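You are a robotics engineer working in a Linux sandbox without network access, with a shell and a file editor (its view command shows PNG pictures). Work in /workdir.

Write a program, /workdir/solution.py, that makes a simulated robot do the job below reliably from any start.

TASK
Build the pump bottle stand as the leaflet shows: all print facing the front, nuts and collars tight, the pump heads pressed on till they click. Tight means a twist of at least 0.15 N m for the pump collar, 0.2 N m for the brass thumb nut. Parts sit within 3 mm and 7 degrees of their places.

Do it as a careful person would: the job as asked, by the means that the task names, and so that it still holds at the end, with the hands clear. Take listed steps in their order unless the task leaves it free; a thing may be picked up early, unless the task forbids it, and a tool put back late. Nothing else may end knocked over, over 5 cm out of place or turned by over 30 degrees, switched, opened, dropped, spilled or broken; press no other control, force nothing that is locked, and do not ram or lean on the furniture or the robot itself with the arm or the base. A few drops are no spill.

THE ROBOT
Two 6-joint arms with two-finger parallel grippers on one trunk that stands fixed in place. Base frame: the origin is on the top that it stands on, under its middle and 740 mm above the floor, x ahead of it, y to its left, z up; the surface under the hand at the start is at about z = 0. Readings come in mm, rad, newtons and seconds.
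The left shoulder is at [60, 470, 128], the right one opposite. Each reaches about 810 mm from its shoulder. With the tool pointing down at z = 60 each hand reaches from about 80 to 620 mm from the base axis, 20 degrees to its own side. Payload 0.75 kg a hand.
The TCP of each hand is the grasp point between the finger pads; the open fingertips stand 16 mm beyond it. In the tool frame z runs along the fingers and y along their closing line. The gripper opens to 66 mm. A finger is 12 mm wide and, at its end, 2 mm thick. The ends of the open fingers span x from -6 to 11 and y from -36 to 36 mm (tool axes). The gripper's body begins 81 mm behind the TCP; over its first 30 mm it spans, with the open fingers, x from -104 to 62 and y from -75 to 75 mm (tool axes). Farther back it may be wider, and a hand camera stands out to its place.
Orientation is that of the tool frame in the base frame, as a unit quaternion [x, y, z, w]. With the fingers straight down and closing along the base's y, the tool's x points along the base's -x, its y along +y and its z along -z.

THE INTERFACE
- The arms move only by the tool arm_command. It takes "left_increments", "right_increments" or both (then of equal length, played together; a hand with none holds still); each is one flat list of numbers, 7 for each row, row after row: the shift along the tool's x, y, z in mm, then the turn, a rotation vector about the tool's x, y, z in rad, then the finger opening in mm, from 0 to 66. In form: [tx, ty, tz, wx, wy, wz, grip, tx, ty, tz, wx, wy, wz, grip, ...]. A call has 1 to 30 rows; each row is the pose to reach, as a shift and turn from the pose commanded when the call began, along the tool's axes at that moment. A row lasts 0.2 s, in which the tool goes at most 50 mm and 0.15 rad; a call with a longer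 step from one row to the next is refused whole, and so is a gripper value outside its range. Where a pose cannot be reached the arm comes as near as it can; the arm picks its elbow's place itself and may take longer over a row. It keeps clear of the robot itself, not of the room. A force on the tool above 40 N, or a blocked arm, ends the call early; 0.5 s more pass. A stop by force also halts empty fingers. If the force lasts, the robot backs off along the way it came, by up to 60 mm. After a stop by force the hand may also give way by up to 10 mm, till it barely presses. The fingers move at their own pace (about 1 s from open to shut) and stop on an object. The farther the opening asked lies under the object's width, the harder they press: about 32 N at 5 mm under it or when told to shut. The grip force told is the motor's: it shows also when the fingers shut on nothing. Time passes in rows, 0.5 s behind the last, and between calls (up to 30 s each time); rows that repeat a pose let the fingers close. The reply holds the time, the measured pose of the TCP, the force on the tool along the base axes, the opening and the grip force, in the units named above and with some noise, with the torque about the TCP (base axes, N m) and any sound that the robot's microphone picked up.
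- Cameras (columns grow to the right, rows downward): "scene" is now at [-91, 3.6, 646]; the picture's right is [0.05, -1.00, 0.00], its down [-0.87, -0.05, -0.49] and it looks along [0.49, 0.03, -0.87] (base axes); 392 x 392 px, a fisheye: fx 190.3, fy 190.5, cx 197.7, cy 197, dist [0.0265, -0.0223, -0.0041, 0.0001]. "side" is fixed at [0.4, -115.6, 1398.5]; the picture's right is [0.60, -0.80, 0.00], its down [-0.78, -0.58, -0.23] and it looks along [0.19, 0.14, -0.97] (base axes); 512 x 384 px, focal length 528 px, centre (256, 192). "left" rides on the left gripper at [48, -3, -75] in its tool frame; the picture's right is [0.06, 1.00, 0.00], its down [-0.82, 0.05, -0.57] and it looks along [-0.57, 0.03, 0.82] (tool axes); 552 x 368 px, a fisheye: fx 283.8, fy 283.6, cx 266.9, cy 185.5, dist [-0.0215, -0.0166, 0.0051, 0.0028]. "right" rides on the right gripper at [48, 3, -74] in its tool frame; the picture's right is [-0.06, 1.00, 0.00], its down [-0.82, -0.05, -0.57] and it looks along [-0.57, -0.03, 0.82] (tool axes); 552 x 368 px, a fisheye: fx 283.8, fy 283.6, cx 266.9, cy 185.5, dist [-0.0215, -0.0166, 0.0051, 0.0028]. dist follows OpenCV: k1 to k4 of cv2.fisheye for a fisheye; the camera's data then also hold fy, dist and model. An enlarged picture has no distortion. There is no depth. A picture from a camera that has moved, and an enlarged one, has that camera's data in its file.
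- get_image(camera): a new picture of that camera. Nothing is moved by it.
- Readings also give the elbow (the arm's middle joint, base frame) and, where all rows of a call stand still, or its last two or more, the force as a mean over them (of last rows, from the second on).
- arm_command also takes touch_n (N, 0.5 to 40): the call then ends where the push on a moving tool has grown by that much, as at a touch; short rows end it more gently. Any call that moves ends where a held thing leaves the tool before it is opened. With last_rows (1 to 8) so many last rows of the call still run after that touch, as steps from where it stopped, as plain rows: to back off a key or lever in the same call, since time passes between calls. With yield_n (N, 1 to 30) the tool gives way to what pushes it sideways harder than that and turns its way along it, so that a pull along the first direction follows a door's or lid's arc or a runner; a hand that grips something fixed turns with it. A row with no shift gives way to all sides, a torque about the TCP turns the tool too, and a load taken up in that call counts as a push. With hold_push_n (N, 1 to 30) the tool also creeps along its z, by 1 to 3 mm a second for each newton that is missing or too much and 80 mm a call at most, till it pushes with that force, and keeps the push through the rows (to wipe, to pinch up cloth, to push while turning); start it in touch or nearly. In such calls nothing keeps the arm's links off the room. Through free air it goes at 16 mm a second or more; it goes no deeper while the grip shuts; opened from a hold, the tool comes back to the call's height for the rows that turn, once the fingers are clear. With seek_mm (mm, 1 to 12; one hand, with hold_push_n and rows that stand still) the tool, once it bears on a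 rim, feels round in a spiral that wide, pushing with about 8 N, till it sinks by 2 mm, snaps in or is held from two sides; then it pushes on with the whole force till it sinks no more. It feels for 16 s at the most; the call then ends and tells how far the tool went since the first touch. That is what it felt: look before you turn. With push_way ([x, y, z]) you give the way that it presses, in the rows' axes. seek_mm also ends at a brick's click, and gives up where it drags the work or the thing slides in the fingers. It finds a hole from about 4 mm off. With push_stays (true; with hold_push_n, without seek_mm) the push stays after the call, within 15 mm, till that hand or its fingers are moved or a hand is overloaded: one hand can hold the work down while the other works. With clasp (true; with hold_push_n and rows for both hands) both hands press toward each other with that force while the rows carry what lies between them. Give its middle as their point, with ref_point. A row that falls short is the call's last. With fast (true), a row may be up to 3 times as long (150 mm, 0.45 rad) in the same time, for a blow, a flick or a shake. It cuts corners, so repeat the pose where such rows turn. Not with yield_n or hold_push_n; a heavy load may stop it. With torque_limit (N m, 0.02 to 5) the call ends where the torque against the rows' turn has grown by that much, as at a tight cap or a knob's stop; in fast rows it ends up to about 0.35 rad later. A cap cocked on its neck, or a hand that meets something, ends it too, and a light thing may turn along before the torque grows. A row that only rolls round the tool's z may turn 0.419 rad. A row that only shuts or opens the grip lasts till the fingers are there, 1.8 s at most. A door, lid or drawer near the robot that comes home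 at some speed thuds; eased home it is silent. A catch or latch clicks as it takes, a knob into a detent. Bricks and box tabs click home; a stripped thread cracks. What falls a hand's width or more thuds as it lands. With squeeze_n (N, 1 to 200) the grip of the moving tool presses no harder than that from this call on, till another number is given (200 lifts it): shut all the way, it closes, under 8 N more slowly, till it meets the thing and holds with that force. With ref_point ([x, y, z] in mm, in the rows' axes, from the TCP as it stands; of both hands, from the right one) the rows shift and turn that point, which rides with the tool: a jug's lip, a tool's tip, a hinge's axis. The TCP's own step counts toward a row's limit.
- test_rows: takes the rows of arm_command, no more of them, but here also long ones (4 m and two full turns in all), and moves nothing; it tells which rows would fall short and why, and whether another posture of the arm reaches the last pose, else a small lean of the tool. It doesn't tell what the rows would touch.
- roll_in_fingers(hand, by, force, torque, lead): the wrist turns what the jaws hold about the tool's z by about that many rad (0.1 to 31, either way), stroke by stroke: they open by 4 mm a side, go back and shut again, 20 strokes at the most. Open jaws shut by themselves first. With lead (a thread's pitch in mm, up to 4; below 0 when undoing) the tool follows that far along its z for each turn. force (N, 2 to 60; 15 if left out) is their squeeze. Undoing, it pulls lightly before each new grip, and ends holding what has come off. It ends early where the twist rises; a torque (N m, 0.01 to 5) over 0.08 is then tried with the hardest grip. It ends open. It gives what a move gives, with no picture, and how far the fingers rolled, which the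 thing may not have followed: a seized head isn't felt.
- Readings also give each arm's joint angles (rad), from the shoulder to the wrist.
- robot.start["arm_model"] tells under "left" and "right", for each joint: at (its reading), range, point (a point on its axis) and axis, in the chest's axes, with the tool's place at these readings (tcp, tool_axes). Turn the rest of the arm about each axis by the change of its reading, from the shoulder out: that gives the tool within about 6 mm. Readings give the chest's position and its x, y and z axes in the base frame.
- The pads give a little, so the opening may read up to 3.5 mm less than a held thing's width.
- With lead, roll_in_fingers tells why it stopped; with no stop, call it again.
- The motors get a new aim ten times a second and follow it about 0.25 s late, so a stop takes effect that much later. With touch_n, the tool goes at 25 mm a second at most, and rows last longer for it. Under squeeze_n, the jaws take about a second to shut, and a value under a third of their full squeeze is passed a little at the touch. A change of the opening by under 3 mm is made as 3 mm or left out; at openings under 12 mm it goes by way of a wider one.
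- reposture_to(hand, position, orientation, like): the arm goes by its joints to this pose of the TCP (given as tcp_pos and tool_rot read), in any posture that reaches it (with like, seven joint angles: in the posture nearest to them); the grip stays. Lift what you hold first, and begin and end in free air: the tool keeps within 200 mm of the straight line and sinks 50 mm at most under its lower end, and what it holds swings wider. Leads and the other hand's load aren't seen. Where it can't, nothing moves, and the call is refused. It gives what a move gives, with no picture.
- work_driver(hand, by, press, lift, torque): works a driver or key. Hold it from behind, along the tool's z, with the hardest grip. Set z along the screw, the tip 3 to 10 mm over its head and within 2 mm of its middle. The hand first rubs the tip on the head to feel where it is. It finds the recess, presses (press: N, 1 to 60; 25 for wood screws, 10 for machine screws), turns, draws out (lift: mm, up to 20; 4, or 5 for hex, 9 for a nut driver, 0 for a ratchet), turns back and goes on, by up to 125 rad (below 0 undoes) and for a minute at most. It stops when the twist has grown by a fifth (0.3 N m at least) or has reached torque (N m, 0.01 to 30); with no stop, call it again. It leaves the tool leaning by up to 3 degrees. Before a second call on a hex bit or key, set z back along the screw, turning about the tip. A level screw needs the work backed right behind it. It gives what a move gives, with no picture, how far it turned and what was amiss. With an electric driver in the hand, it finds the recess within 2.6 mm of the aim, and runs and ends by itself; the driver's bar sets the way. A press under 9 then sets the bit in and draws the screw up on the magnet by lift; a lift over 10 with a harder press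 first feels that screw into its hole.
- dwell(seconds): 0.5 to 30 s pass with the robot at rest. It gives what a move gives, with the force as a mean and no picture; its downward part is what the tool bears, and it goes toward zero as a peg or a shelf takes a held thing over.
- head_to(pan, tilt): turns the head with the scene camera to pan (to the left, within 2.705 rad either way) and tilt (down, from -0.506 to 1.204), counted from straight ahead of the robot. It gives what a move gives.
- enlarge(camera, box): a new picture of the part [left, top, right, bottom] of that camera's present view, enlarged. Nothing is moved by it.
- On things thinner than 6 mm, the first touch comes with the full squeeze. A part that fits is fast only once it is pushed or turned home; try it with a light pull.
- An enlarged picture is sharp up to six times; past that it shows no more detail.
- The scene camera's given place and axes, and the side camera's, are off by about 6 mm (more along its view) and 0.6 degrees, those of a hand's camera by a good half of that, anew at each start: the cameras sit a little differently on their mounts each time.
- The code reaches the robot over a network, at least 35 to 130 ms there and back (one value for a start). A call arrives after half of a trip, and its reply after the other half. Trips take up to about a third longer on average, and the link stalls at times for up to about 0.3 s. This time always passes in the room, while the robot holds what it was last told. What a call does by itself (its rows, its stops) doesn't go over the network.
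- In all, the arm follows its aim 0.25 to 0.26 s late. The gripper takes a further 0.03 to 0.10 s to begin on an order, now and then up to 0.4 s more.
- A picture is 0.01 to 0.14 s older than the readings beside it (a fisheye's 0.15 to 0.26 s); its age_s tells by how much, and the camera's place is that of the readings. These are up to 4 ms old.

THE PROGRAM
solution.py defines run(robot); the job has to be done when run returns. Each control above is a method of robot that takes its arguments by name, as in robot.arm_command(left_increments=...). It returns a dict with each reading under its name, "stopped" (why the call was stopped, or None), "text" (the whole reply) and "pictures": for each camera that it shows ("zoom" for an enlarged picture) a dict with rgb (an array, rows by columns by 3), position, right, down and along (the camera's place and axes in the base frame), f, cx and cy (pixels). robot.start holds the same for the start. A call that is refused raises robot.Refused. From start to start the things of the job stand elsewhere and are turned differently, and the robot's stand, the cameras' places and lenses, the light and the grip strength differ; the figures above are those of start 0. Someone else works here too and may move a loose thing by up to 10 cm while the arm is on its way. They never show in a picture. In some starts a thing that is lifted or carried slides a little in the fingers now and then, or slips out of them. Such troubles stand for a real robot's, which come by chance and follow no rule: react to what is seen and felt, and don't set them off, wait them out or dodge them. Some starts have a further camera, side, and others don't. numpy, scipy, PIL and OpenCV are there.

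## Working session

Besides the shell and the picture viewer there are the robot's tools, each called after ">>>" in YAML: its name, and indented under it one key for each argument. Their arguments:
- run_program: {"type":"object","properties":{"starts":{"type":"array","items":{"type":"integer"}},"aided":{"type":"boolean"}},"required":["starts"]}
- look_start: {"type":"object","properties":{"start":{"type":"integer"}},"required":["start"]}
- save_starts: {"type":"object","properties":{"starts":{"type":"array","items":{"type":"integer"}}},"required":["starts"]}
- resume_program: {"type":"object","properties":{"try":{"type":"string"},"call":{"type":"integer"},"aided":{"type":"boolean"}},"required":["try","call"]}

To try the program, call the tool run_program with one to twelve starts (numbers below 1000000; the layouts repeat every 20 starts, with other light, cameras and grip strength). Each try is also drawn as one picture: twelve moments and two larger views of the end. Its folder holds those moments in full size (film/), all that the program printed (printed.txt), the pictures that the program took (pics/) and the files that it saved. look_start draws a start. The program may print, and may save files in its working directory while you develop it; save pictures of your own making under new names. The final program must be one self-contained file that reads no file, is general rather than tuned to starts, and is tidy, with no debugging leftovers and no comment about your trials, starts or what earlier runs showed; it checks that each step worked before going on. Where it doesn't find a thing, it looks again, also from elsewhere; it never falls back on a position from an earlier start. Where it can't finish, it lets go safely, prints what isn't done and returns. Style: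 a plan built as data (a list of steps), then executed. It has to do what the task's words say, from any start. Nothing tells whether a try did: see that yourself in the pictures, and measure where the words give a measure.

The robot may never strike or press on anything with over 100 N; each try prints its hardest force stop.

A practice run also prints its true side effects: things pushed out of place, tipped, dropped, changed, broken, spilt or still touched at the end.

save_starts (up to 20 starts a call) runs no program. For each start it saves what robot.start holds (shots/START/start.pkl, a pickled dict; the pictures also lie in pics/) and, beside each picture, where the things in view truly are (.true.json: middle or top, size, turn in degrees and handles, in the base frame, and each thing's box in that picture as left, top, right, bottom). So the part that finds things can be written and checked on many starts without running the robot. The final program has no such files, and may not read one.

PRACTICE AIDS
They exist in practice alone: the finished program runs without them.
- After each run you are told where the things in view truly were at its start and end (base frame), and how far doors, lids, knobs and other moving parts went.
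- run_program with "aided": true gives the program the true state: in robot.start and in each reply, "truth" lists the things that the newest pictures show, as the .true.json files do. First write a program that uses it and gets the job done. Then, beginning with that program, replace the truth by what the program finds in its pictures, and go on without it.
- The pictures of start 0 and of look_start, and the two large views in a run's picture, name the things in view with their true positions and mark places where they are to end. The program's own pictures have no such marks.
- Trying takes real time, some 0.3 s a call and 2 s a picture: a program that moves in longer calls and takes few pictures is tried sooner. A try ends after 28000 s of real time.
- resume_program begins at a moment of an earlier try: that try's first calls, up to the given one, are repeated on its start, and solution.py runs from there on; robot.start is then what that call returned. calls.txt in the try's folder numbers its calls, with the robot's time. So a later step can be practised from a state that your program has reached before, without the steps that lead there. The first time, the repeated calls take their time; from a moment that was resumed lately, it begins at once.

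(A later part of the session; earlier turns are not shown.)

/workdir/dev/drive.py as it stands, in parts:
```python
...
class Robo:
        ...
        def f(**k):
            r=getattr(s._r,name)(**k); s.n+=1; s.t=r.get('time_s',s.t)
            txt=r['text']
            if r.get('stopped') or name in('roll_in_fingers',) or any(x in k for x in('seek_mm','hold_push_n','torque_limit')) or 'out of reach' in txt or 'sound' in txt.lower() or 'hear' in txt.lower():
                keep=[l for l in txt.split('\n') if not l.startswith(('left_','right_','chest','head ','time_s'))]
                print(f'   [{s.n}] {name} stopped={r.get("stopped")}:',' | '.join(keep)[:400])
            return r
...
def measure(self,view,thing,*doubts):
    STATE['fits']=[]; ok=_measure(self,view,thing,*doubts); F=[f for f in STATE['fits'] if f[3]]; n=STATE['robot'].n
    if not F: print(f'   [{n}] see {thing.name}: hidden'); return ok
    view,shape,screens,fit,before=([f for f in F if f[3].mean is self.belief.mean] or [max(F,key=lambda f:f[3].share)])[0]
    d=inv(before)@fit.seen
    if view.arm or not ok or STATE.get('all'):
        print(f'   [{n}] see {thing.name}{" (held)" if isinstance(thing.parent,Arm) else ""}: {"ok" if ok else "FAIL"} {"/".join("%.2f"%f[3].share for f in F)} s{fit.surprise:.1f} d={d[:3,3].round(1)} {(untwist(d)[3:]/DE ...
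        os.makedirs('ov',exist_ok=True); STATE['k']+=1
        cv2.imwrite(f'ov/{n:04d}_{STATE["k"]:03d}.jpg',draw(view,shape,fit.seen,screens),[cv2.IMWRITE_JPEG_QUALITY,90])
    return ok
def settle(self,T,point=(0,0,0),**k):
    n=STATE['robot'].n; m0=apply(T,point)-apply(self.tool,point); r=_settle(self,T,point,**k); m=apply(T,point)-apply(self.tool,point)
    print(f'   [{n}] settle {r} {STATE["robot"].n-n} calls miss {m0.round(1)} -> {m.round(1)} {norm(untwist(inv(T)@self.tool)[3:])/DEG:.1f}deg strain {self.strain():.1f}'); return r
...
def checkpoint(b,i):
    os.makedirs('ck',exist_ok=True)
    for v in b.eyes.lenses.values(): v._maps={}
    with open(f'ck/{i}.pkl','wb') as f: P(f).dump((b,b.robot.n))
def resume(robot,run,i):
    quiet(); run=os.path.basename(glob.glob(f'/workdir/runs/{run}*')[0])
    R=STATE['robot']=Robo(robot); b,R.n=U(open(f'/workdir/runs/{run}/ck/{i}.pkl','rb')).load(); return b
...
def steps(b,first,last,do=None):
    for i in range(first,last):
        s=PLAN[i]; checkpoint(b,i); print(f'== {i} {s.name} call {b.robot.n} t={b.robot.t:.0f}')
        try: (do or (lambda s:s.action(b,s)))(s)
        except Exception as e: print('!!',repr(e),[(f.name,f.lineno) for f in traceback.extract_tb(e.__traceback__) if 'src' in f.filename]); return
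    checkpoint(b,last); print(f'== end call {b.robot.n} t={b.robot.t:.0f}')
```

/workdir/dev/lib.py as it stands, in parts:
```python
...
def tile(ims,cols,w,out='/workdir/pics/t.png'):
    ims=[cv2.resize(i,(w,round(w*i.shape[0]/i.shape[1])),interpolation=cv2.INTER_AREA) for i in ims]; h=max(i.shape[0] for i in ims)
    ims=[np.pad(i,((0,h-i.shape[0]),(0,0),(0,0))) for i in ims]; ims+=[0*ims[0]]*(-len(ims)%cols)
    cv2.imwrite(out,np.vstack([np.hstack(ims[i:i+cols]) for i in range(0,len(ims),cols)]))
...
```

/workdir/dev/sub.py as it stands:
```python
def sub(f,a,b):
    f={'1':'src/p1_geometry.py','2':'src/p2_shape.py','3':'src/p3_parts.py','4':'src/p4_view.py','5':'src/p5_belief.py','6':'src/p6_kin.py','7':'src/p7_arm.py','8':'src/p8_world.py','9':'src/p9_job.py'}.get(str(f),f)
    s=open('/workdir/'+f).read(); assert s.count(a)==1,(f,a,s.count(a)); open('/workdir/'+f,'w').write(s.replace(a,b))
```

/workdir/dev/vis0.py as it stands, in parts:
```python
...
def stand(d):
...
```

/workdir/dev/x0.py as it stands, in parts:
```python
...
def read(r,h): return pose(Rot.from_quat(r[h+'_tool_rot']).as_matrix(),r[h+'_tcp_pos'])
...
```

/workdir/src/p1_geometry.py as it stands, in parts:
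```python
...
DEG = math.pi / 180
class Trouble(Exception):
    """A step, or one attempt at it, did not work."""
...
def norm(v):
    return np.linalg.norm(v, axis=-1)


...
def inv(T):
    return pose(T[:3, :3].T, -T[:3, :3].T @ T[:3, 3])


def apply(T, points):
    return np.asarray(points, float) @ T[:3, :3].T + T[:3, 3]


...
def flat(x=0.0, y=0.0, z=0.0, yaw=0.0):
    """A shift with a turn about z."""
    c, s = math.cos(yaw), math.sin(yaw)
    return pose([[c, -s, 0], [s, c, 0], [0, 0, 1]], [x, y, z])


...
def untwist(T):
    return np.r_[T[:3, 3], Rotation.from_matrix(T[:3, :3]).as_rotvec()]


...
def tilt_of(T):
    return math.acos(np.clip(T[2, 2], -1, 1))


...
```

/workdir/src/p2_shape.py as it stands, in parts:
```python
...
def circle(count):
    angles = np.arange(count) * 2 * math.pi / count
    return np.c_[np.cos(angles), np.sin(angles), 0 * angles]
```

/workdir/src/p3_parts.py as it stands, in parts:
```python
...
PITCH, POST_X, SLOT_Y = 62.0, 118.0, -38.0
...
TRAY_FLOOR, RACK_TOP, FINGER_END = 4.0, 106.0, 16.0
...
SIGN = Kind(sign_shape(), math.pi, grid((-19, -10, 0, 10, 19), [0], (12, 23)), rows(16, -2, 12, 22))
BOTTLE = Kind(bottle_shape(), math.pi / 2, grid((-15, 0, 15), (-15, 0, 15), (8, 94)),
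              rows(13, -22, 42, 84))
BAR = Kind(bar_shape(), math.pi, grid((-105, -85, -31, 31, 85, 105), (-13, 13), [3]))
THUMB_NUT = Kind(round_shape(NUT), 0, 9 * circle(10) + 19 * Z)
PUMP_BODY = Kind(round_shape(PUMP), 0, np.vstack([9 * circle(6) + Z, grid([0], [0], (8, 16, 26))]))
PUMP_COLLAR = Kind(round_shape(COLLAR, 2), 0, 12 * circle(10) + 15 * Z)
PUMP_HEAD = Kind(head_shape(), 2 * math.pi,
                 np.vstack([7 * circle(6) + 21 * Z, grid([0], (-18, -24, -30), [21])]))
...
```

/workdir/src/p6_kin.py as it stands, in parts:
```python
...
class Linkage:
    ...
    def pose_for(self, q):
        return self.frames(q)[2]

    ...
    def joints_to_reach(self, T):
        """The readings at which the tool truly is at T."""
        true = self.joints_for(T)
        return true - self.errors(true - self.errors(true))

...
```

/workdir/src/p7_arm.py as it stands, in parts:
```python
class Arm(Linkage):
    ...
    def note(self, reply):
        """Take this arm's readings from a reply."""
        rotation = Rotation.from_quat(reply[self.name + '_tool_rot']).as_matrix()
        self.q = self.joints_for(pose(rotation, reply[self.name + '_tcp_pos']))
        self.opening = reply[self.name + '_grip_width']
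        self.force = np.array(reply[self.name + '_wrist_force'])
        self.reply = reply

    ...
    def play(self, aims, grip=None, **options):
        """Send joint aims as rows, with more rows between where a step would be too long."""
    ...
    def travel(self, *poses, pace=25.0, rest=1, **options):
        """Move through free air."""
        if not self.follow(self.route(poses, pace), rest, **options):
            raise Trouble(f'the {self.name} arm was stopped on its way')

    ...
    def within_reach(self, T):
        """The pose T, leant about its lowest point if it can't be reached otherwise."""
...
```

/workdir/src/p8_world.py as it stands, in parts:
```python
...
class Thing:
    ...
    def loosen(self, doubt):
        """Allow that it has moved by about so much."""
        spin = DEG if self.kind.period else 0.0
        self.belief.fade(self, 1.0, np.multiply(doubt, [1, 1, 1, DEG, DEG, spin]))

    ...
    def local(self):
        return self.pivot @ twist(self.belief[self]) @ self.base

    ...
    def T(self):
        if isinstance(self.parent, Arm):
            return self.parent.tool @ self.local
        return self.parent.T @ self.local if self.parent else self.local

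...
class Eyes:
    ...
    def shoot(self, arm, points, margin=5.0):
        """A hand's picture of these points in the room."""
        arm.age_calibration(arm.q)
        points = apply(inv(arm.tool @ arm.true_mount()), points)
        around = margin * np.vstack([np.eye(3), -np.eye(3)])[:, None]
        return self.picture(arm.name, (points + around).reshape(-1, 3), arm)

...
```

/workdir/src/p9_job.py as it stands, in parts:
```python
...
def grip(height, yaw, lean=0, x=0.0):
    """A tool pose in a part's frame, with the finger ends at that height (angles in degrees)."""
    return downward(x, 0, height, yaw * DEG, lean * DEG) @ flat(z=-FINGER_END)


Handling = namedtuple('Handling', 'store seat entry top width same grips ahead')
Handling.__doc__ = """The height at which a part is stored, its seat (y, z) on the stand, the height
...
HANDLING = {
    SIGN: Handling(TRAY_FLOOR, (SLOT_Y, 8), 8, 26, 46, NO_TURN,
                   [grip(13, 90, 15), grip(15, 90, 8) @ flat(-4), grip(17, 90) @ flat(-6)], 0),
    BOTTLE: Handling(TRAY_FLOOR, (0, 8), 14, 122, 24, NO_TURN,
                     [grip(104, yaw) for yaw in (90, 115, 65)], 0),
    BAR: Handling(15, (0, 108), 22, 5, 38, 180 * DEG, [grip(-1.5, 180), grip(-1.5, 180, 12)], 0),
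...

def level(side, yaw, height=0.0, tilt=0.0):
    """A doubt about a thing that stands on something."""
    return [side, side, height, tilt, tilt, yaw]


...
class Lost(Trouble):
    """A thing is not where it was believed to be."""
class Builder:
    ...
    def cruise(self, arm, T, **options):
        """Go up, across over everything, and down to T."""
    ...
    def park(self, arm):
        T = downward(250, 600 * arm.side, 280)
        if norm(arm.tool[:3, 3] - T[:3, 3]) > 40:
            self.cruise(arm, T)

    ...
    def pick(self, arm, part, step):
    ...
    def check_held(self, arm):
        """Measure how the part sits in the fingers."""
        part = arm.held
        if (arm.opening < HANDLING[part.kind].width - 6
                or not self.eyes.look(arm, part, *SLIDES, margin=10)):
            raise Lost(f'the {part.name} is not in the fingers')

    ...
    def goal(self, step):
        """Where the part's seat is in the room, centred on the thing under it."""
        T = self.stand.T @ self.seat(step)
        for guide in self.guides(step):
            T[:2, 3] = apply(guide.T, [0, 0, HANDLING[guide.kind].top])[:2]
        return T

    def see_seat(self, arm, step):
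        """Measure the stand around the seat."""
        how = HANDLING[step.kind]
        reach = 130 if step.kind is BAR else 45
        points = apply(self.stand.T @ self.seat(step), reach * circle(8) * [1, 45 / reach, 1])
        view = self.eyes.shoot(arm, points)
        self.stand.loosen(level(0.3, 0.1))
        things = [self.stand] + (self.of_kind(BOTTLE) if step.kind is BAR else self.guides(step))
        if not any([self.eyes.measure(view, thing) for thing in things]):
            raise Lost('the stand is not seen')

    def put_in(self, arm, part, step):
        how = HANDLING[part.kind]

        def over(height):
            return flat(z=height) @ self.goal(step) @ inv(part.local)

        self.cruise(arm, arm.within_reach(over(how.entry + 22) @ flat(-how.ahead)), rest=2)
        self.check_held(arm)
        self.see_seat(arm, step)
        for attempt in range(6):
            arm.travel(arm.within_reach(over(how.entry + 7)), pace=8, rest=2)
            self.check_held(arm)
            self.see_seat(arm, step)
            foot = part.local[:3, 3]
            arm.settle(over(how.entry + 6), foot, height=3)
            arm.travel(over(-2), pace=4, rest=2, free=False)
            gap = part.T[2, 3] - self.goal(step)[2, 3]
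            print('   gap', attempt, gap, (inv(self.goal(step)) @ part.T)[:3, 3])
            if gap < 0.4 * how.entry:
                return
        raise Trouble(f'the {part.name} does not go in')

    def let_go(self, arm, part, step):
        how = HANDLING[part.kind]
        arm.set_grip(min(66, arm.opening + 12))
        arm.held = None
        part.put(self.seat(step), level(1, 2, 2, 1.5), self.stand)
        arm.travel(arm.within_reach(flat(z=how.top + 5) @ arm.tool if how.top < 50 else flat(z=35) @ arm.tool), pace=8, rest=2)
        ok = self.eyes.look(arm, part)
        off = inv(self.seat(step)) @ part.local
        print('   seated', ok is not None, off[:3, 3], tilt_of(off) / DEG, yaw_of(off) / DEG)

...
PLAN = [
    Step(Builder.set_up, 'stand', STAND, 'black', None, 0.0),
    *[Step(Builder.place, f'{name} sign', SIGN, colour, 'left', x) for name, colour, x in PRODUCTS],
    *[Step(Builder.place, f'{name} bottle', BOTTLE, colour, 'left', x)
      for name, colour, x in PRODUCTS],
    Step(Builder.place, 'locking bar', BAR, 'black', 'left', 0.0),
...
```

```bash
cd /workdir; sed -n '/== 2/,/== 4/p' runs/023_start103/log.txt | cut -c1-130 | grep -v "^   print"; grep -E "gap" runs/023_start108/log.txt
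```

```text
== 2 conditioner sign call 120 t=262
   [125] see conditioner sign: ok 0.80/0.80 s1.3 d=[-0.  -1.2  0.8] [ 0.  -0.1  0.4]
   [127] see conditioner sign: ok 0.80/0.80 s1.3 d=[-0.2  0.1 -0.4] [ 0.1 -0.1 -0. ]
   [127] settle True 1 calls miss [-0.3 -2.1 -0.4] -> [-0.6 -0.4  0.3] 0.5deg strain 0.8
   [129] settle True 0 calls miss [-0.5  0.9  0.2] -> [-0.5  0.9  0.2] 0.1deg strain 0.7
   [130] grip 0 -> 44.9 force 31.0
   [132] see conditioner sign (held): ok 0.96 s0.2 d=[-0.1 -0.2  0.1] [-0.1  0.1 -0. ]
   [135] see conditioner sign (held): ok 0.98 s0.9 d=[-0.  -0.1  0.2] [ 0.3 -0.  -0. ]
   [136] see stand: ok 0.88 s1.1 d=[-0.2  0.3 -0. ] [0.1 0.  0.2]
   [138] see conditioner sign (held): ok 0.98 s0.9 d=[-0.1 -0.  -0. ] [-0.2 -0.3 -0.4]
   [139] see stand: ok 0.93 s1.2 d=[-0.3 -0.1  0.3] [0.  0.  0.1]
   [139] settle True 1 calls miss [ 1.   0.4 -0.1] -> [-0.4  0.4  2.6] 0.4deg strain 3.1
   gap 0 6.045206819548056 [-1.07  1.05  6.05]
   [143] see conditioner sign (held): ok 0.97 s2.9 d=[ 0.1 -0.5  0.2] [-1.5 -0.1 -0. ]
   [144] see stand: ok 0.93 s0.7 d=[ 0.   0.3 -0. ] [ 0. -0.  0.]
   [144] settle True 4 calls miss [-0.4 -1.1  3.3] -> [-0.2  0.1 -2.4] 0.4deg strain 1.4
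   gap 1 5.804992368950668 [-1.01  0.59  5.8 ]
   [151] see conditioner sign (held): ok 0.96 s0.7 d=[-0.  -0.2  0.2] [-0.1 -0.1 -0. ]
   [152] see stand: ok 0.94 s1.2 d=[ 0.1 -0.5  0. ] [ 0. -0. -0.]
   [152] settle True 0 calls miss [-0.3  0.2  0.3] -> [-0.3  0.2  0.3] 0.2deg strain 0.8
   gap 2 6.31860951718863 [-1.18  0.99  6.32]
   [155] see conditioner sign (held): ok 0.98 s0.6 d=[-0.  -0.1  0.1] [ 0.1 -0.1 -0.1]
   [156] see stand: ok 0.94 s1.1 d=[-0.2  0.3 -0.1] [ 0. -0.  0.]
   [156] settle True 0 calls miss [-0.1 -0.1 -0.9] -> [-0.1 -0.1 -0.9] 0.3deg strain 0.3
   gap 3 6.172668598658671 [-1.11  0.54  6.17]
   [159] see conditioner sign (held): ok 0.98 s0.8 d=[ 0.1 -0.   0. ] [-0.3 -0.1 -0.1]
   [160] see stand: ok 0.94 s0.8 d=[ 0.2 -0.1  0. ] [ 0.  -0.  -0.1]
   [160] settle True 0 calls miss [ 0.1 -0.4  0. ] -> [ 0.1 -0.4  0. ] 0.4deg strain 0.6
   gap 4 0.24398818271125577 [0.32 0.39 0.24]
   [162] grip 57 -> 57.0 force 0.0
   [164] see conditioner sign: ok 0.91 s2.3 d=[ 0.3 -1.  -0.2] [-3.  -0.7  0.1]
   seated True [ 0.23 -0.94 -0.17] 3.0988541275337136 0.07366599474155276
== 3 body wash sign call 164 t=313
   [168] see body wash sign: ok 0.80/0.80 s0.8 d=[-0.4 -0.6  0.2] [-0.1  0.   0.8]
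   [170] see body wash sign: ok 0.77/0.77 s1.1 d=[ 0.5  0.4 -0.4] [ 0.1 -0.1 -0. ]
   [170] settle True 0 calls miss [ 0.4  0.9 -0.2] -> [ 0.4  0.9 -0.2] 0.3deg strain 0.5
   [171] settle True 0 calls miss [-0.7  0.9 -0.6] -> [-0.7  0.9 -0.6] 0.4deg strain 0.6
   [172] grip 0 -> 44.9 force 31.6
   [174] see body wash sign (held): ok 0.92 s0.6 d=[-0.1  0.4  0.4] [ 0.1 -0.1 -0.3]
   [177] see body wash sign (held): ok 1.00 s1.2 d=[ 0.   0.1 -0.2] [-0.6  0.1  0.1]
   [178] see stand: ok 0.94 s0.6 d=[-0.   0.3  0.4] [ 0.1  0.  -0. ]
   [180] see body wash sign (held): ok 0.99 s0.6 d=[ 0.   0.  -0.1] [-0.2  0.1  0.1]
   [181] see stand: ok 0.93 s0.5 d=[ 0.  -0.1 -0.1] [-0.  0.  0.]
   [181] settle True 1 calls miss [ 0.9  0.7 -2. ] -> [ 0.3  0.2 -1.4] 0.3deg strain 1.2
   gap 0 5.041801499753383 [-0.43  2.22  5.04]
   [185] see body wash sign (held): ok 0.98/1.00 s2.0 d=[ 0.1 -1.3  0.4] [-3.9 -0.3  0.1]
   [186] see stand: ok 0.98 s1.1 d=[ 0.1  0.1 -0.1] [-0.   0.  -0.1]
   [186] settle True 4 calls miss [-0.1 -1.8 -0.4] -> [ 0.2 -0.2 -1.1] 0.5deg strain 3.9
   gap 1 5.6299699143800765 [-1.36  2.6   5.63]
   [193] see body wash sign (held): ok 0.98 s5.7 d=[-0.1 -1.3  0.6] [-2.8 -0.1  0.2]
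   [194] see stand: ok 0.79 s0.6 d=[-0.1  0.2  0.2] [ 0.  0. -0.]
   [194] settle True 3 calls miss [-1.1 -0.5 -0.8] -> [-0.3 -0.3 -0.6] 0.2deg strain 1.8
   gap 2 -0.6478505396209258 [-0.01  1.34 -0.65]
   [199] grip 57 -> 57.0 force 0.1
   [201] see body wash sign: ok 1.00 s0.9 d=[-0.  -0.8 -0. ] [-0.5 -0.2 -0.1]
   seated True [-0.03 -0.73  0.01] 0.5737752959336974 -0.058986525876218
== 4 shampoo bottle call 201 t=359
   gap 0 -0.7325680899668114 [-0.66  0.58 -0.73]
   gap 0 -0.9297272619310135 [ 0.26  0.5  -0.93]
   gap 0 -0.5663099574293646 [ 0.16  0.01 -0.57]
   gap 0 1.5641724138929618 [ 0.3  -0.42  1.56]
   gap 0 0.8632022111349045 [-0.12  0.76  0.86]
   gap 0 0.33423180158817445 [0.52 0.23 0.33]
```

```bash
cd /workdir; PYTHONPATH=dev python3 - <<'EOF'
from sub import sub
sub(7,'''    def settle(self''','''    def sidesteps(self, point):
        """Joint steps that shift a point in the tool's frame by 1 mm along x and along y.

        They spare the shoulder and the elbow, which stick the most.
        """
        here, light = self.pose_for(self.q) @ flat(*point), [0, 3, 4, 5]
        slopes = np.zeros((6, 6))
        for joint in light:
            moved = self.pose_for(self.q + 1e-4 * np.eye(6)[joint]) @ flat(*point)
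            slopes[:3, joint] = (moved - here)[:3, 3] / 1e-4
            slopes[3:, joint] = untwist(moved @ inv(here))[3:] / 1e-4 * [30, 30, 100]
        return np.linalg.pinv(slopes)[:, :2].T

    def wriggle(self, T, point, radius, turns=4):
        """Sink to T while a point in the tool's frame circles outward and back, to find a hole."""
        share = np.linspace(0, 1, 29)[1:]
        path = self.q + np.outer(np.minimum(1, 0.4 + share), self.joints_to_reach(T) - self.q)
        angle = 2 * math.pi * (turns * share + self.luck.random())
        size = radius * np.interp(share, [0, 0.8, 1], [0.3, 1, 0])
        circles = np.c_[size * np.cos(angle), size * np.sin(angle)] @ self.sidesteps(point)
        aims = self.lead(path)
        return self.play([*aims + circles, aims[-1]])

    def settle(self''')
sub(7,'''    def follow(self, path, rest=0, free=True, **options):
        """Run through joint readings, leading each joint by its friction."""
        start, aims, passed = self.q, [], self.q
''','''    def lead(self, path):
        """The aims for a path of joint readings, each joint led by its friction."""
        aims, passed = [], self.q
''')
sub(7,'''        arrived = self.play(aims + aims''','''        return aims

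    def follow(self, path, rest=0, free=True, **options):
        """Run through joint readings; in free air, learn from it how the joints sag."""
        start, aims = self.q, self.lead(path)
        arrived = self.play(aims + aims''')
sub(7,"        self.held = None\n","        self.held = None\n        self.luck = np.random.default_rng(0)\n")
EOF
cat > solution.py <<'EOF'
import sys; sys.path.insert(0,'/workdir/dev')
from drive import *
def run(robot):
    b=resume(robot,'023_start103',3); step=PLAN[3]; arm=b.arms['left']; part=b.parts[step.name]; how=HANDLING[part.kind]; arm.luck=np.random.default_rng(0)
    b.pick(arm,part,step)
    over=lambda h: flat(z=h)@b.goal(step)@inv(part.local)
    b.cruise(arm,over(how.entry+22),rest=2)
    for i in range(21):
        mode=i%3; bias=flat(*(circle(7)[i//3]*1.0))
        arm.travel(over(how.entry+12),over(how.entry+5),pace=6,rest=2); b.check_held(arm); b.see_seat(arm,step)
        foot=part.local[:3,3]
        arm.settle(bias@over(how.entry+4),foot,height=2)
        p0=(inv(b.goal(step))@part.T)[:3,3]
        if mode==0: arm.wriggle(bias@over(how.entry-4),foot,3.0)
        if mode==1: arm.wriggle(bias@over(how.entry-7),foot,4.5)
        if mode==2: arm.travel(bias@over(how.entry-5),pace=1.5,rest=2,free=False)
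        p1=(inv(b.goal(step))@part.T)[:3,3]; f=arm.force
        arm.travel(over(-2),pace=4,rest=2,free=False)
        print('RES',mode,p0,p1,(inv(b.goal(step))@part.T)[:3,3],f,arm.force,'tilt',round(tilt_of(part.T)/DEG,1))
EOF
```

```text
(no output)
```

>>> resume_program:
  try: "023_start103"
  call: 164

```text
start 103: the program ran to its end; ended at 595 s after 205 calls; force stops 0; side effects: stand sign2 is still touched; picture: runs/024_start103/film.png
truly, at the start (base frame, mm): bottle stand middle [258.0, 15.0, 62.0], turned -86.0 degrees; shampoo bottle middle [383.0, 330.0, 65.0], turned -91.0 degrees; shampoo sign middle [207.0, 263.0, 17.0], turned -91.0 degrees; pump body middle [390.0, -200.0, 72.0], turned -90.0 degrees; conditioner bottle middle [382.0, 246.0, 65.0], turned -91.0 degrees; conditioner sign middle [209.0, 403.0, 17.0], turned -91.0 degrees; pump body middle [390.0, -270.0, 72.0], turned -90.0 degrees; body wash bottle middle [385.0, 414.0, 65.0], turned -91.0 degrees; body wash sign middle [208.0, 333.0, 17.0], turned -91.0 degrees; pump body middle [390.0, -340.0, 72.0], turned -90.0 degrees; locking bar middle [283.0, 332.0, 18.0], turned -91.0 degrees; pump collar middle [255.0, -200.0, 13.0], turned -90.0 degrees; pump head middle [314.0, -200.0, 17.0], turned -90.0 degrees; pump collar middle [255.0, -270.0, 13.0], turned -90.0 degrees; pump head middle [314.0, -270.0, 17.0], turned -90.0 degrees; pump collar middle [255.0, -340.0, 13.0], turned -90.0 degrees
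truly, at the end (base frame, mm): bottle stand middle [249.0, 15.0, 62.0], turned 158.0 degrees; shampoo bottle middle [383.0, 330.0, 65.0], turned -91.0 degrees; shampoo sign middle [320.0, 27.0, 21.0], turned 158.0 degrees; pump body middle [390.0, -200.0, 72.0], turned -90.0 degrees; conditioner bottle middle [382.0, 246.0, 65.0], turned -91.0 degrees; conditioner sign middle [262.0, 50.0, 21.0], turned 159.0 degrees; pump body middle [390.0, -270.0, 72.0], turned -90.0 degrees; body wash bottle middle [385.0, 414.0, 65.0], turned -91.0 degrees; body wash sign middle [206.0, 72.0, 28.0], turned 158.0 degrees; pump body middle [390.0, -340.0, 72.0], turned -90.0 degrees; locking bar middle [283.0, 332.0, 18.0], turned -91.0 degrees; pump collar middle [255.0, -200.0, 13.0], turned -90.0 degrees; pump head middle [314.0, -200.0, 17.0], turned -90.0 degrees; pump collar middle [255.0, -270.0, 13.0], turned -90.0 degrees; pump head middle [314.0, -270.0, 17.0], turned -90.0 degrees; pump collar middle [255.0, -340.0, 13.0], turned -90.0 degrees
```

```bash
cd /workdir; grep -E "RES|!!|FAIL|stopped" runs/024_start103/log.txt | sort -s -k2,2 | cut -c1-150; grep held runs/024_start103/log.txt | sed 's/.*d=//' | tr '\n' ' '; cat runs/024_start103/printed.txt | tail -5
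```

```text
RES 0 [-1.1  -1.12 13.51] [-0.05  0.29  2.3 ] [ 0.01  0.8  -0.61] [-1.1  2.1  2.7] [ 1.3 -0.5 11.7] tilt 0.3
RES 0 [ 0.09 -0.42 11.11] [0.46 0.25 3.05] [ 0.11  0.86 -0.31] [ 2.2 -1.7  4.5] [ 1.5 -1.6  9.1] tilt 0.4
RES 0 [ 0.86 -0.38 11.14] [0.28 0.45 3.87] [ 0.22  1.12 -0.36] [1.4 0.7 4.4] [ 1.7  0.4 10.4] tilt 0.4
RES 0 [ 0.61 -0.46 12.59] [0.64 0.25 3.12] [ 0.57  0.38 -0.7 ] [-2.7  4.8  1. ] [ 2.3 -3.  13.3] tilt 0.3
RES 0 [ 0.23  1.36 12.32] [0.81 0.49 2.62] [ 0.59  0.61 -0.19] [-1.5  3.3  1. ] [ 0.4 -1.3  9.3] tilt 0.3
RES 0 [-0.51  0.89 10.62] [0.31 1.04 2.  ] [-0.15  0.75 -0.68] [1.  1.7 4.3] [ 1.7 -0.2 10.7] tilt 0.3
RES 0 [-0.72  0.18  9.95] [-0.37  1.6   5.59] [-0.36  1.99  5.48] [-6.   8.6  5.9] [-1.2  4.8 18.4] tilt 0.4
RES 1 [-1.46 -0.53 11.54] [ 0.37  0.51 -0.6 ] [ 0.32  0.6  -0.66] [-1.7  0.4  3.2] [-1.3  4.2  9. ] tilt 0.2
RES 1 [-0.51 -0.58 11.59] [ 0.6  -0.06  0.18] [-0.05  0.51 -0.51] [-0.4  1.1  3.4] [0.1 3.2 9.2] tilt 0.2
RES 1 [-0.09 -0.88 13.2 ] [ 0.37  0.46 -0.09] [ 0.02  1.12 -0.41] [-2.3  3.4 -1.5] [0.  2.4 6.5] tilt 0.2
RES 1 [ 1.33 -0.44 10.31] [ 0.57  0.09 -0.  ] [ 0.29  0.23 -0.38] [-3.   5.   0.1] [-6.5 11.7  4.9] tilt 0.1
RES 1 [ 1.36  0.44 10.29] [ 0.76  0.57 -0.06] [ 0.2   0.77 -0.35] [ 1.7 -1.3  4.1] [-6.7 11.9  3.1] tilt 0.3
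RES 1 [ 0.1   0.98 11.16] [ 0.43 -0.24 -0.47] [ 0.28  0.26 -0.56] [-0.2  1.2  5.2] [ 3.2 -2.4 12.1] tilt 0.3
RES 1 [-0.66  0.7  10.63] [-0.17  1.48  0.89] [-0.13  1.48  0.6 ] [-4.7  4.3  1.9] [ 0.6 -2.6  4.6] tilt 0.3
RES 2 [-0.94 -1.02  9.98] [-0.22  1.17  4.12] [-0.03  0.79 -0.74] [ 1.4 -0.7  5.8] [ 2.7 -1.1 10.1] tilt 0.3
RES 2 [ 0.01 -0.7  12.32] [-0.16  0.21  4.26] [ 0.05  0.97 -0.43] [ 0.4 -0.6  4.6] [1.2 2.6 8.4] tilt 0.1
RES 2 [ 1.11 -0.44 10.57] [0.57 0.81 4.08] [ 0.01  0.67 -0.32] [ 0.3 -1.1  5.2] [ 1.  -0.9  8.2] tilt 0.2
RES 2 [ 1.15 -0.09 11.23] [0.54 0.58 4.24] [ 0.49  0.81 -0.47] [ 0.4 -1.6  5.5] [ 0.4 -1.   8.9] tilt 0.1
RES 2 [ 0.53  1.44 12.25] [0.12 0.95 3.02] [-0.15  1.12 -0.59] [ 0.6 -0.4  4.8] [ 0.4 -0.5 11.1] tilt 0.3
RES 2 [-0.3   1.57 11.56] [-0.55  1.31  5.57] [-0.54  1.6   5.22] [ 3.2 -2.1 13.3] [-0.8  4.6 17.4] tilt 0.9
RES 2 [-0.94 -0.18 12.14] [-1.56  1.15  6.55] [-1.6   1.89  6.18] [-1.7  3.7 11.7] [-0.8  5.1 18.9] tilt 0.8
[-0.1  0.3  0.1] [ 0.1  0.3 -0.2] [-0.   0.  -0.1] [-0.6 -0.1 -0.1] [-0.  -0.1 -0. ] [-0.5  0.   0. ] [-0.   0.1 -0. ] [-0.1  0.   0. ] [-0.  -0.1  0.1] [-0.1  0.   0. ] [ 0.  0. -0.] [-0.  0.  0.] [-0. -0.  0.] [-0. -0.  0.] [ 0.  0. -0.] [-0.  0.  0.] [ 0.  -0.1  0. ] [-0.1  0.   0. ] [-0.  -0.2  0.2] [-0.3 -0.   0. ] [ 0.   0.1 -0.2] [-0.1 -0.1 -0. ] [-0.  -0.1  0.2] [ 0.1  0.  -0.1] [-0.   0.1 -0.1] [-0.   0.1  0.1] [ 0.   0.  -0.1] [-0. -0.  0.] [-0.  -0.1  0.1] [0.1 0.  0. ] [ 0.   0.  -0.1] [-0.1  0.   0. ] [-0.  0. -0.] [-0.1  0.1  0.1] [-0.  -0.2  0.2] [-0.1 -0.  -0.1] [ 0.  -0.1 -0. ] [-0.6 -0.   0. ] [ 0.  -0.3  0.3] [-0.6 -0.1  0.1] [-0.  -0.9  0.4] [-2.2 -0.1  0.2] [-0.  -1.2  0.4] [-3.6  0.   0.4] 
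```

```bash
cd /workdir; PYTHONPATH=dev python3 - <<'EOF'
from sub import sub
s=open('src/p9_job.py').read()
a=s.index('    def see_seat('); b=s.index('    def let_go(')
s=s[:a]+'''    def see_seat(self, arm, step):
        """Measure the stand and what is on it around the seat; tells whether any of it showed."""
        seat = self.stand.T @ self.seat(step)
        reach = [130, 45, 0] if step.kind is BAR else 45
        view = self.eyes.shoot(arm, apply(seat, reach * circle(8)))
        self.stand.loosen(level(0.3, 0.1))
        near = [part for part in self.parts.values() if part.parent is self.stand
                and (step.kind is BAR or part.kind is BAR or abs(part.local[0, 3] - step.x) < 30)]
        return any([self.eyes.measure(view, thing) for thing in [self.stand] + near])

    def over_seat(self, step, height):
        """The tool's pose with the held part that high over its seat."""
        return flat(z=height) @ self.goal(step) @ inv(self.parts[step.name].local)

    def gap(self, step):
        return self.parts[step.name].T[2, 3] - self.goal(step)[2, 3]

    def line_up(self, arm, step):
        """Bring the held part just over the mouth of its seat."""
        how = HANDLING[step.kind]
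        aside = arm.within_reach(self.over_seat(step, how.entry + 20) @ flat(*how.aside))
        if norm((aside - arm.tool)[:2, 3]) > 60:
            self.cruise(arm, aside, rest=2)
        else:
            arm.travel(arm.within_reach(self.over_seat(step, how.entry + 20)), aside, pace=8, rest=2)
        self.check_held(arm)
        if not self.see_seat(arm, step):
            raise Lost('the stand is not seen')
        arm.travel(arm.within_reach(self.over_seat(step, how.entry + 12)),
                   arm.within_reach(self.over_seat(step, how.entry + 6)), pace=8, rest=2)
        self.check_held(arm)
        self.see_seat(arm, step)
        arm.settle(self.over_seat(step, how.entry + 4), arm.held.local[:3, 3], 0.8, 2)

    def sink(self, arm, step, floor):
        """Lower the held part in short stages, wriggling at the mouth and wherever it catches."""
        lip = HANDLING[step.kind].entry
        while True:
            aim = max(lip - 7, floor - 3)
            arm.wriggle(self.over_seat(step, aim), arm.held.local[:3, 3], 4.5)
            print('   wriggled', aim, (inv(self.goal(step)) @ arm.held.T)[:3, 3], arm.force)
            if self.gap(step) > max(lip - 3.5, floor + 2):
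                return False
            while floor + 2 < self.gap(step) < aim + 3.5:
                aim = max(self.gap(step) - 8, floor - 2)
                arm.travel(self.over_seat(step, aim), pace=2.5, free=False)
                print('   sank', aim, (inv(self.goal(step)) @ arm.held.T)[:3, 3], arm.force)
            lip = self.gap(step)
            if lip <= floor + 2:
                return True
            arm.travel(self.over_seat(step, lip + 3), pace=4, free=False)
            lip += 1

    def put_in(self, arm, part, step):
        for attempt in range(5):
            self.line_up(arm, step)
            if self.sink(arm, step, HANDLING[step.kind].floor):
                return
        raise Trouble(f'the {part.name} does not go in')

'''+s[b:]
a=s.index("Handling = namedtuple"); b=s.index("def level(")
s=s[:a]+'''Handling = namedtuple('Handling', 'store seat entry floor top width same grips aside')

ANY_TURN, NO_TURN = 15 * DEG, 360 * DEG
HANDLING = {
    SIGN: Handling(TRAY_FLOOR, (SLOT_Y, 8), 8, 0, 26, 46, NO_TURN,
                   [grip(13, 90, 15), grip(15, 90, 8) @ flat(-4), grip(17, 90) @ flat(-6)], (0, 0)),
    BOTTLE: Handling(TRAY_FLOOR, (0, 8), 14, 0, 122, 24, NO_TURN,
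                     [grip(104, yaw) for yaw in (90, 115, 65)], (0, 0)),
    BAR: Handling(15, (0, 108), 22, 1, 5, 38, 180 * DEG, [grip(-1, 180), grip(-1, 180, 12)], (0, 45)),
    THUMB_NUT: Handling(TRAY_FLOOR, (0, 113), 11, 9, 22, 25, ANY_TURN, [grip(6, -90)], (-28, 0)),
    PUMP_BODY: Handling(RACK_TOP, (0, 130), 100, 0, 32, 13, ANY_TURN, [grip(6, -90, 10)], (0, 0)),
    PUMP_COLLAR: Handling(TRAY_FLOOR, (0, 117), 46, 10, 17, 32, ANY_TURN, [grip(4, -90)], (-28, 0)),
    PUMP_HEAD: Handling(TRAY_FLOOR, (0, 151), 12, 8, 25, 25, NO_TURN,
                        [grip(11, -90, lean) for lean in (0, -8, -14)], (-28, 0))}


'''+s[b:]
open('src/p9_job.py','w').write(s)
EOF
cat > solution.py <<'EOF'
import sys; sys.path.insert(0,'/workdir/dev')
from drive import *
def run(robot):
    b=resume(robot,'023_start108',7)
    for a in b.arms.values(): a.luck=np.random.default_rng(0)
    steps(b,7,8)
    def do(step):
        arm,part=b.arms['right'],b.parts[step.name]; b.park(b.arms['left']); b.pick(arm,part,step); b.put_in(arm,part,step)
        checkpoint(b,80); print('CK',b.robot.n)
        for i in range(3):
            r=b.robot.roll_in_fingers(hand='right',by=25,force=15,torque=0.3,lead=1.0); arm.note(r); print(r['text']); print((inv(b.goal(step))@part.T)[:3,3]); b.robot.get_image(camera='right')
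    steps(b,8,9,do)
EOF
```

```text
(no output)
```

>>> resume_program:
  try: "023_start108"
  call: 236

```text
start 108: the program ran to its end; ended at 577 s after 39 calls; force stops 0; side effects: stand bar is still touched; stand nut1 is still touched; picture: runs/025_start108/film.png
truly, at the start (base frame, mm): bottle stand middle [331.0, 15.0, 62.0], turned -143.0 degrees; shampoo bottle middle [388.0, 331.0, 65.0], turned 111.0 degrees; shampoo sign middle [231.0, 257.0, 17.0], turned -89.0 degrees; pump body middle [440.0, -200.0, 72.0], turned -90.0 degrees; conditioner bottle middle [417.0, 225.0, 65.0], turned -33.0 degrees; conditioner sign middle [230.0, 397.0, 17.0], turned -89.0 degrees; pump body middle [440.0, -270.0, 72.0], turned -90.0 degrees; body wash bottle middle [405.0, 413.0, 65.0], turned -89.0 degrees; body wash sign middle [231.0, 327.0, 17.0], turned -89.0 degrees; pump body middle [440.0, -340.0, 72.0], turned -90.0 degrees; locking bar middle [306.0, 328.0, 18.0], turned -89.0 degrees; pump collar middle [305.0, -200.0, 13.0], turned -90.0 degrees; pump head middle [364.0, -200.0, 17.0], turned -90.0 degrees; pump collar middle [305.0, -270.0, 13.0], turned -90.0 degrees; pump head middle [364.0, -270.0, 17.0], turned -90.0 degrees; pump collar middle [305.0, -340.0, 13.0], turned -90.0 degrees
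truly, at the end (base frame, mm): bottle stand middle [236.0, 8.0, 62.0], turned 161.0 degrees; shampoo bottle middle [295.0, -11.0, 69.0], turned 161.0 degrees; shampoo sign middle [307.0, 24.0, 21.0], turned 161.0 degrees; pump body middle [440.0, -200.0, 72.0], turned -90.0 degrees; conditioner bottle middle [236.0, 8.0, 69.0], turned 161.0 degrees; conditioner sign middle [248.0, 44.0, 21.0], turned 161.0 degrees; body wash bottle middle [178.0, 27.0, 69.0], turned 161.0 degrees; body wash sign middle [190.0, 64.0, 21.0], turned 162.0 degrees; pump body middle [440.0, -340.0, 72.0], turned -90.0 degrees; locking bar middle [240.0, 598.0, 270.0], turned 0.0 degrees; pump collar middle [305.0, -200.0, 13.0], turned -90.0 degrees; pump head middle [364.0, -200.0, 17.0], turned -90.0 degrees; pump collar middle [305.0, -270.0, 13.0], turned -90.0 degrees; pump head middle [364.0, -270.0, 17.0], turned -90.0 degrees; pump collar middle [305.0, -340.0, 13.0], turned -90.0 degrees; pump head middle [364.0, -340.0, 17.0], turned -90.0 degrees
```

```bash
cd /workdir; grep -vE "^(left_|chest|head |right_(joint|elbow|tool))" runs/025_start108/log.txt | cut -c1-420; tail -5 runs/025_start108/printed.txt
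```

```text
== 7 locking bar call 236 t=0
   [240] see locking bar: ok 0.98 s2.2 d=[-0.7  2.7 -1.1] [0.2 0.  0.1]
   [242] see locking bar: ok 0.88 s1.0 d=[-0.5 -0.3  0. ] [ 0.  -0.  -0.2]
   [242] settle True 1 calls miss [ 1.1 -0.4 -0.3] -> [ 0.5 -0.3  0.6] 0.4deg strain 0.8
   [244] settle True 1 calls miss [-0.3  1.5 -0.7] -> [-0.   1.4 -0.3] 0.2deg strain 2.1
   [246] grip 0 -> 36.9 force 25.9
   [248] see locking bar (held): ok 0.97 s0.6 d=[-0.4 -0.   0.2] [ 0.3 -0.1 -0. ]
   [251] see locking bar (held): ok 0.80/0.80/0.80/0.80 s0.6 d=[-0.2 -0.1 -0.1] [ 0.   0.1 -0. ]
   [252] see stand: ok 0.96 s2.2 d=[-0.7  1.2  1.9] [ 0.2  0.2 -0.1]
   [252] see shampoo sign: hidden
   [252] see conditioner sign: hidden
   [252] see body wash sign: hidden
   [252] see shampoo bottle: ok 1.00 s2.2 d=[ 0.5 -0.  -0.9] [-0.  0.  0.]
   [252] see conditioner bottle: ok 0.93 s1.8 d=[0.3 0.4 0.2] [0.1 0.  0.1]
   [252] see body wash bottle: ok 0.96 s3.3 d=[-1.   0.6  0.5] [0.1 0.3 0. ]
   [254] see locking bar (held): ok 0.76/0.76/0.76/0.76 s0.4 d=[0.2 0.  0. ] [-0. -0.  0.]
   [255] see stand: hidden
   [255] see shampoo sign: hidden
   [255] see conditioner sign: hidden
   [255] see body wash sign: hidden
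   [255] see shampoo bottle: hidden
   [255] see conditioner bottle: hidden
   [255] see body wash bottle: hidden
!! TypeError('settle() takes from 2 to 3 positional arguments but 5 were given') [('place', 354), ('put_in', 335), ('line_up', 312)]
== 8 left thumb nut call 255 t=542
   [260] see left thumb nut: ok 0.97 s3.4 d=[ 6.1 -1.5 -1. ] [-0.1  0.1 -0.2]
   [262] see left thumb nut: ok 0.95 s0.7 d=[-0.4  0.1 -0. ] [-0.1  0.  -0. ]
   [262] settle True 1 calls miss [1.1 1.4 1.6] -> [-0.7  0.4  1.4] 0.1deg strain 1.2
   [264] settle True 1 calls miss [-1.8 -0.3 -0.2] -> [-0.5  0.6  0.7] 0.3deg strain 1.6
   [266] grip 0 -> 23.6 force 26.3
   [268] see left thumb nut (held): ok 0.94 s0.5 d=[-0.1  0.2  0.5] [-0.  -0.1  0. ]
   [271] see left thumb nut (held): ok 0.92 s0.3 d=[0.  0.1 0.1] [ 0. -0.  0.]
   [272] see stand: ok 0.96 s2.0 d=[0.3 1.7 0. ] [ 0.2 -0.2 -0.1]
   [274] see left thumb nut (held): ok 0.92 s0.2 d=[-0.  0. -0.] [0.1 0.  0. ]
   [275] see stand: ok 0.98 s1.4 d=[-0.8  0.2 -0.1] [0.  0.1 0.1]
!! TypeError('settle() takes from 2 to 3 positional arguments but 5 were given') [('put_in', 335), ('line_up', 312)]
```

```bash
cd /workdir; PYTHONPATH=dev python3 - <<'EOF'
from sub import sub
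sub('dev/drive.py','def settle(self,T,point=(0,0,0),**k):','def settle(self,T,point=(0,0,0),*a,**k):')
sub('dev/drive.py','r=_settle(self,T,point,**k)','r=_settle(self,T,point,*a,**k)')
sub('dev/drive.py',"if 'src' in f.filename]); return","if 'src' in f.filename]); return False")
sub('dev/drive.py',"t={b.robot.t:.0f}')\n    " if False else "print(f'== end call {b.robot.n} t={b.robot.t:.0f}')","print(f'== end call {b.robot.n} t={b.robot.t:.0f}'); return True")
sub('dev/drive.py',"if not F: print(f'   [{n}] see {thing.name}: hidden'); return ok","if not F: return ok")
sub('solution.py',"    steps(b,7,8)\n","    if not steps(b,7,8): return\n")
EOF
```

```text
(no output)
```

>>> resume_program:
  try: "023_start108"
  call: 236

```text
start 108: the program ran to its end; ended at 618 s after 54 calls; force stops 0; side effects: none; picture: runs/026_start108/film.png
truly, at the start (base frame, mm): bottle stand middle [331.0, 15.0, 62.0], turned -143.0 degrees; shampoo bottle middle [388.0, 331.0, 65.0], turned 111.0 degrees; shampoo sign middle [231.0, 257.0, 17.0], turned -89.0 degrees; pump body middle [440.0, -200.0, 72.0], turned -90.0 degrees; conditioner bottle middle [417.0, 225.0, 65.0], turned -33.0 degrees; conditioner sign middle [230.0, 397.0, 17.0], turned -89.0 degrees; pump body middle [440.0, -270.0, 72.0], turned -90.0 degrees; body wash bottle middle [405.0, 413.0, 65.0], turned -89.0 degrees; body wash sign middle [231.0, 327.0, 17.0], turned -89.0 degrees; pump body middle [440.0, -340.0, 72.0], turned -90.0 degrees; locking bar middle [306.0, 328.0, 18.0], turned -89.0 degrees; pump collar middle [305.0, -200.0, 13.0], turned -90.0 degrees; pump head middle [364.0, -200.0, 17.0], turned -90.0 degrees; pump collar middle [305.0, -270.0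, 13.0], turned -90.0 degrees; pump head middle [364.0, -270.0, 17.0], turned -90.0 degrees; pump collar middle [305.0, -340.0, 13.0], turned -90.0 degrees
truly, at the end (base frame, mm): bottle stand middle [236.0, 8.0, 62.0], turned 161.0 degrees; shampoo bottle middle [295.0, -12.0, 69.0], turned 161.0 degrees; shampoo sign middle [307.0, 24.0, 21.0], turned 161.0 degrees; pump body middle [440.0, -200.0, 72.0], turned -90.0 degrees; conditioner bottle middle [236.0, 8.0, 69.0], turned 161.0 degrees; conditioner sign middle [248.0, 44.0, 21.0], turned 161.0 degrees; pump body middle [440.0, -270.0, 72.0], turned -90.0 degrees; body wash bottle middle [178.0, 27.0, 69.0], turned 161.0 degrees; body wash sign middle [190.0, 64.0, 21.0], turned 162.0 degrees; pump body middle [440.0, -340.0, 72.0], turned -90.0 degrees; locking bar middle [236.0, 9.0, 111.0], turned -18.0 degrees; pump collar middle [305.0, -200.0, 13.0], turned -90.0 degrees; pump head middle [364.0, -200.0, 17.0], turned -90.0 degrees; pump collar middle [305.0, -270.0, 13.0], turned -90.0 degrees; pump head middle [364.0, -270.0, 17.0], turned -90.0 degrees; pump collar middle [305.0, -340.0, 13.0], turned -90.0 degrees
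```

```bash
cd /workdir; grep -vE "^(left_|chest|head |right_(joint|elbow|tool))" runs/026_start108/log.txt | cut -c1-420 | tail -n +13; tail -5 runs/026_start108/printed.txt
```

```text
   [252] see locking bar (held): ok 0.75/0.75/0.75/0.76 s0.8 d=[-0.1 -0.  -0.3] [ 0.  0. -0.]
   [253] settle True 3 calls miss [ 0.7  0.6 -2.8] -> [-0.6 -0.   2.2] 0.2deg strain 2.8
   wriggled 15 [ 0.5  -0.33  9.96] [-3.5  8.3 -1.6]
   sank 1.9628716988544284 [ 0.24 -0.28  0.95] [ 1.6 -1.   5. ]
   [259] grip 49 -> 49.0 force 0.1
   [261] see locking bar: ok 0.79 s0.9 d=[ 0.  -0.1 -0.6] [-1.3 -0.1  0.2]
   seated True [-0.   -0.05 -0.52] 1.2727211616911238 0.2255982090335664
== end call 261 t=555
== 8 left thumb nut call 261 t=555
   [266] see left thumb nut: ok 0.97 s3.4 d=[ 6.4 -1.2 -0.8] [-0.1  0.  -0.2]
   [268] see left thumb nut: ok 0.96 s0.4 d=[-0.1  0.  -0.1] [-0.1  0.   0. ]
   [268] settle True 1 calls miss [0.4 1.3 2.5] -> [-0.   1.1  2.3] 0.3deg strain 2.1
   [270] settle True 2 calls miss [-2.4 -0.8  0.6] -> [-0.3 -0.3 -0.6] 0.4deg strain 2.6
   [273] grip 0 -> 23.6 force 26.0
   [275] see left thumb nut (held): ok 0.97 s0.7 d=[-0.   0.7  0.4] [-0.1 -0.1  0. ]
   [278] see left thumb nut (held): ok 0.92 s0.4 d=[0.  0.  0.1] [-0.1 -0.1  0. ]
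   [279] see stand: ok 0.79 s1.9 d=[0.1 2.  0.4] [ 0.2 -0.1  0. ]
   [279] see locking bar: ok 0.97 s1.3 d=[ 0.3 -0.2  0.1] [ 0.7 -0.   0.1]
   [281] see left thumb nut (held): ok 0.93 s0.5 d=[-0.  -0.  -0.2] [ 0.  0. -0.]
   [282] see stand: ok 0.97 s0.5 d=[-0.2 -0.2 -0.1] [-0.  0.  0.]
   [282] see locking bar: ok 0.80 s1.5 d=[-0.1  0.   0.1] [-0.   0.1  0.2]
   [282] settle True 1 calls miss [ 0.8 -0.6  2. ] -> [0.4 0.5 1.6] 0.3deg strain 1.6
   wriggled 6 [-0.46  0.74  9.21] [-2.2 -2.9 -7.2]
CK 284
   [285] roll_in_fingers stopped=the grip shut on nothing: heard: thud | fingers rolled: 2.967 | strokes: 2 | stopped: the grip shut on nothing
time_s: 613.7
right_tcp_pos: [351.4, -32.1, 147.4]
right_wrist_force: [7.0, 10.4, 3.8]
right_mean force: [7.19, 10.9, 5.21]
right_wrist_torque: [-0.28, 0.16, 0.03]
right_grip_width: 0.0
right_grip_force: 3.7
heard: thud
fingers rolled: 2.967
strokes: 2
stopped: the grip shut on nothing
[-1.06 -3.97 10.15]
   [287] roll_in_fingers stopped=the jaws are shut, and hold nothing: fingers rolled: 0.0 | strokes: 0 | stopped: the jaws are shut, and hold nothing
time_s: 615.8
right_tcp_pos: [351.4, -32.3, 147.1]
right_wrist_force: [5.4, 7.5, 3.9]
right_mean force: [6.02, 9.17, 4.26]
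right_wrist_torque: [-0.24, 0.16, -0.02]
right_grip_width: 0.0
right_grip_force: 4.1
fingers rolled: 0.0
strokes: 0
stopped: the jaws are shut, and hold nothing
[-1.13 -3.79  9.85]
   [289] roll_in_fingers stopped=the jaws are shut, and hold nothing: fingers rolled: 0.0 | strokes: 0 | stopped: the jaws are shut, and hold nothing
time_s: 618.0
right_tcp_pos: [351.4, -32.4, 146.9]
right_wrist_force: [4.2, 6.8, 3.3]
right_mean force: [4.85, 7.2, 3.38]
right_wrist_torque: [-0.22, 0.15, -0.01]
right_grip_width: 0.0
right_grip_force: 4.0
fingers rolled: 0.0
strokes: 0
stopped: the jaws are shut, and hold nothing
[-1.16 -3.69  9.65]
== end call 290 t=618
```

```bash
cd /workdir; python3 - <<'EOF'
import sys; sys.path.insert(0,'dev')
from lib import *
r='runs/026_start108'
ims=[cv2.imread(f) for n in('0279','0281','0282') for f in sorted(glob.glob(f'{r}/ov/{n}*'))[:1]]
p=sorted(glob.glob(r+'/pics/*right.png')); print(p[-4:], os.listdir(r+'/film'))
ims+=[cv2.imread(p[-3])]
tile(ims,2,480)
EOF
```

```text
['runs/026_start108/pics/330_right.png', 'runs/026_start108/pics/332_right.png', 'runs/026_start108/pics/334_right.png'] ['06_567s.png', '09_614s.png', '00_511s.png', '01_511s.png', '10_618s.png', '05_567s.png', '02_538s.png', '11_618s.png', '03_538s.png', '08_614s.png', '07_614s.png', '04_538s.png']
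```

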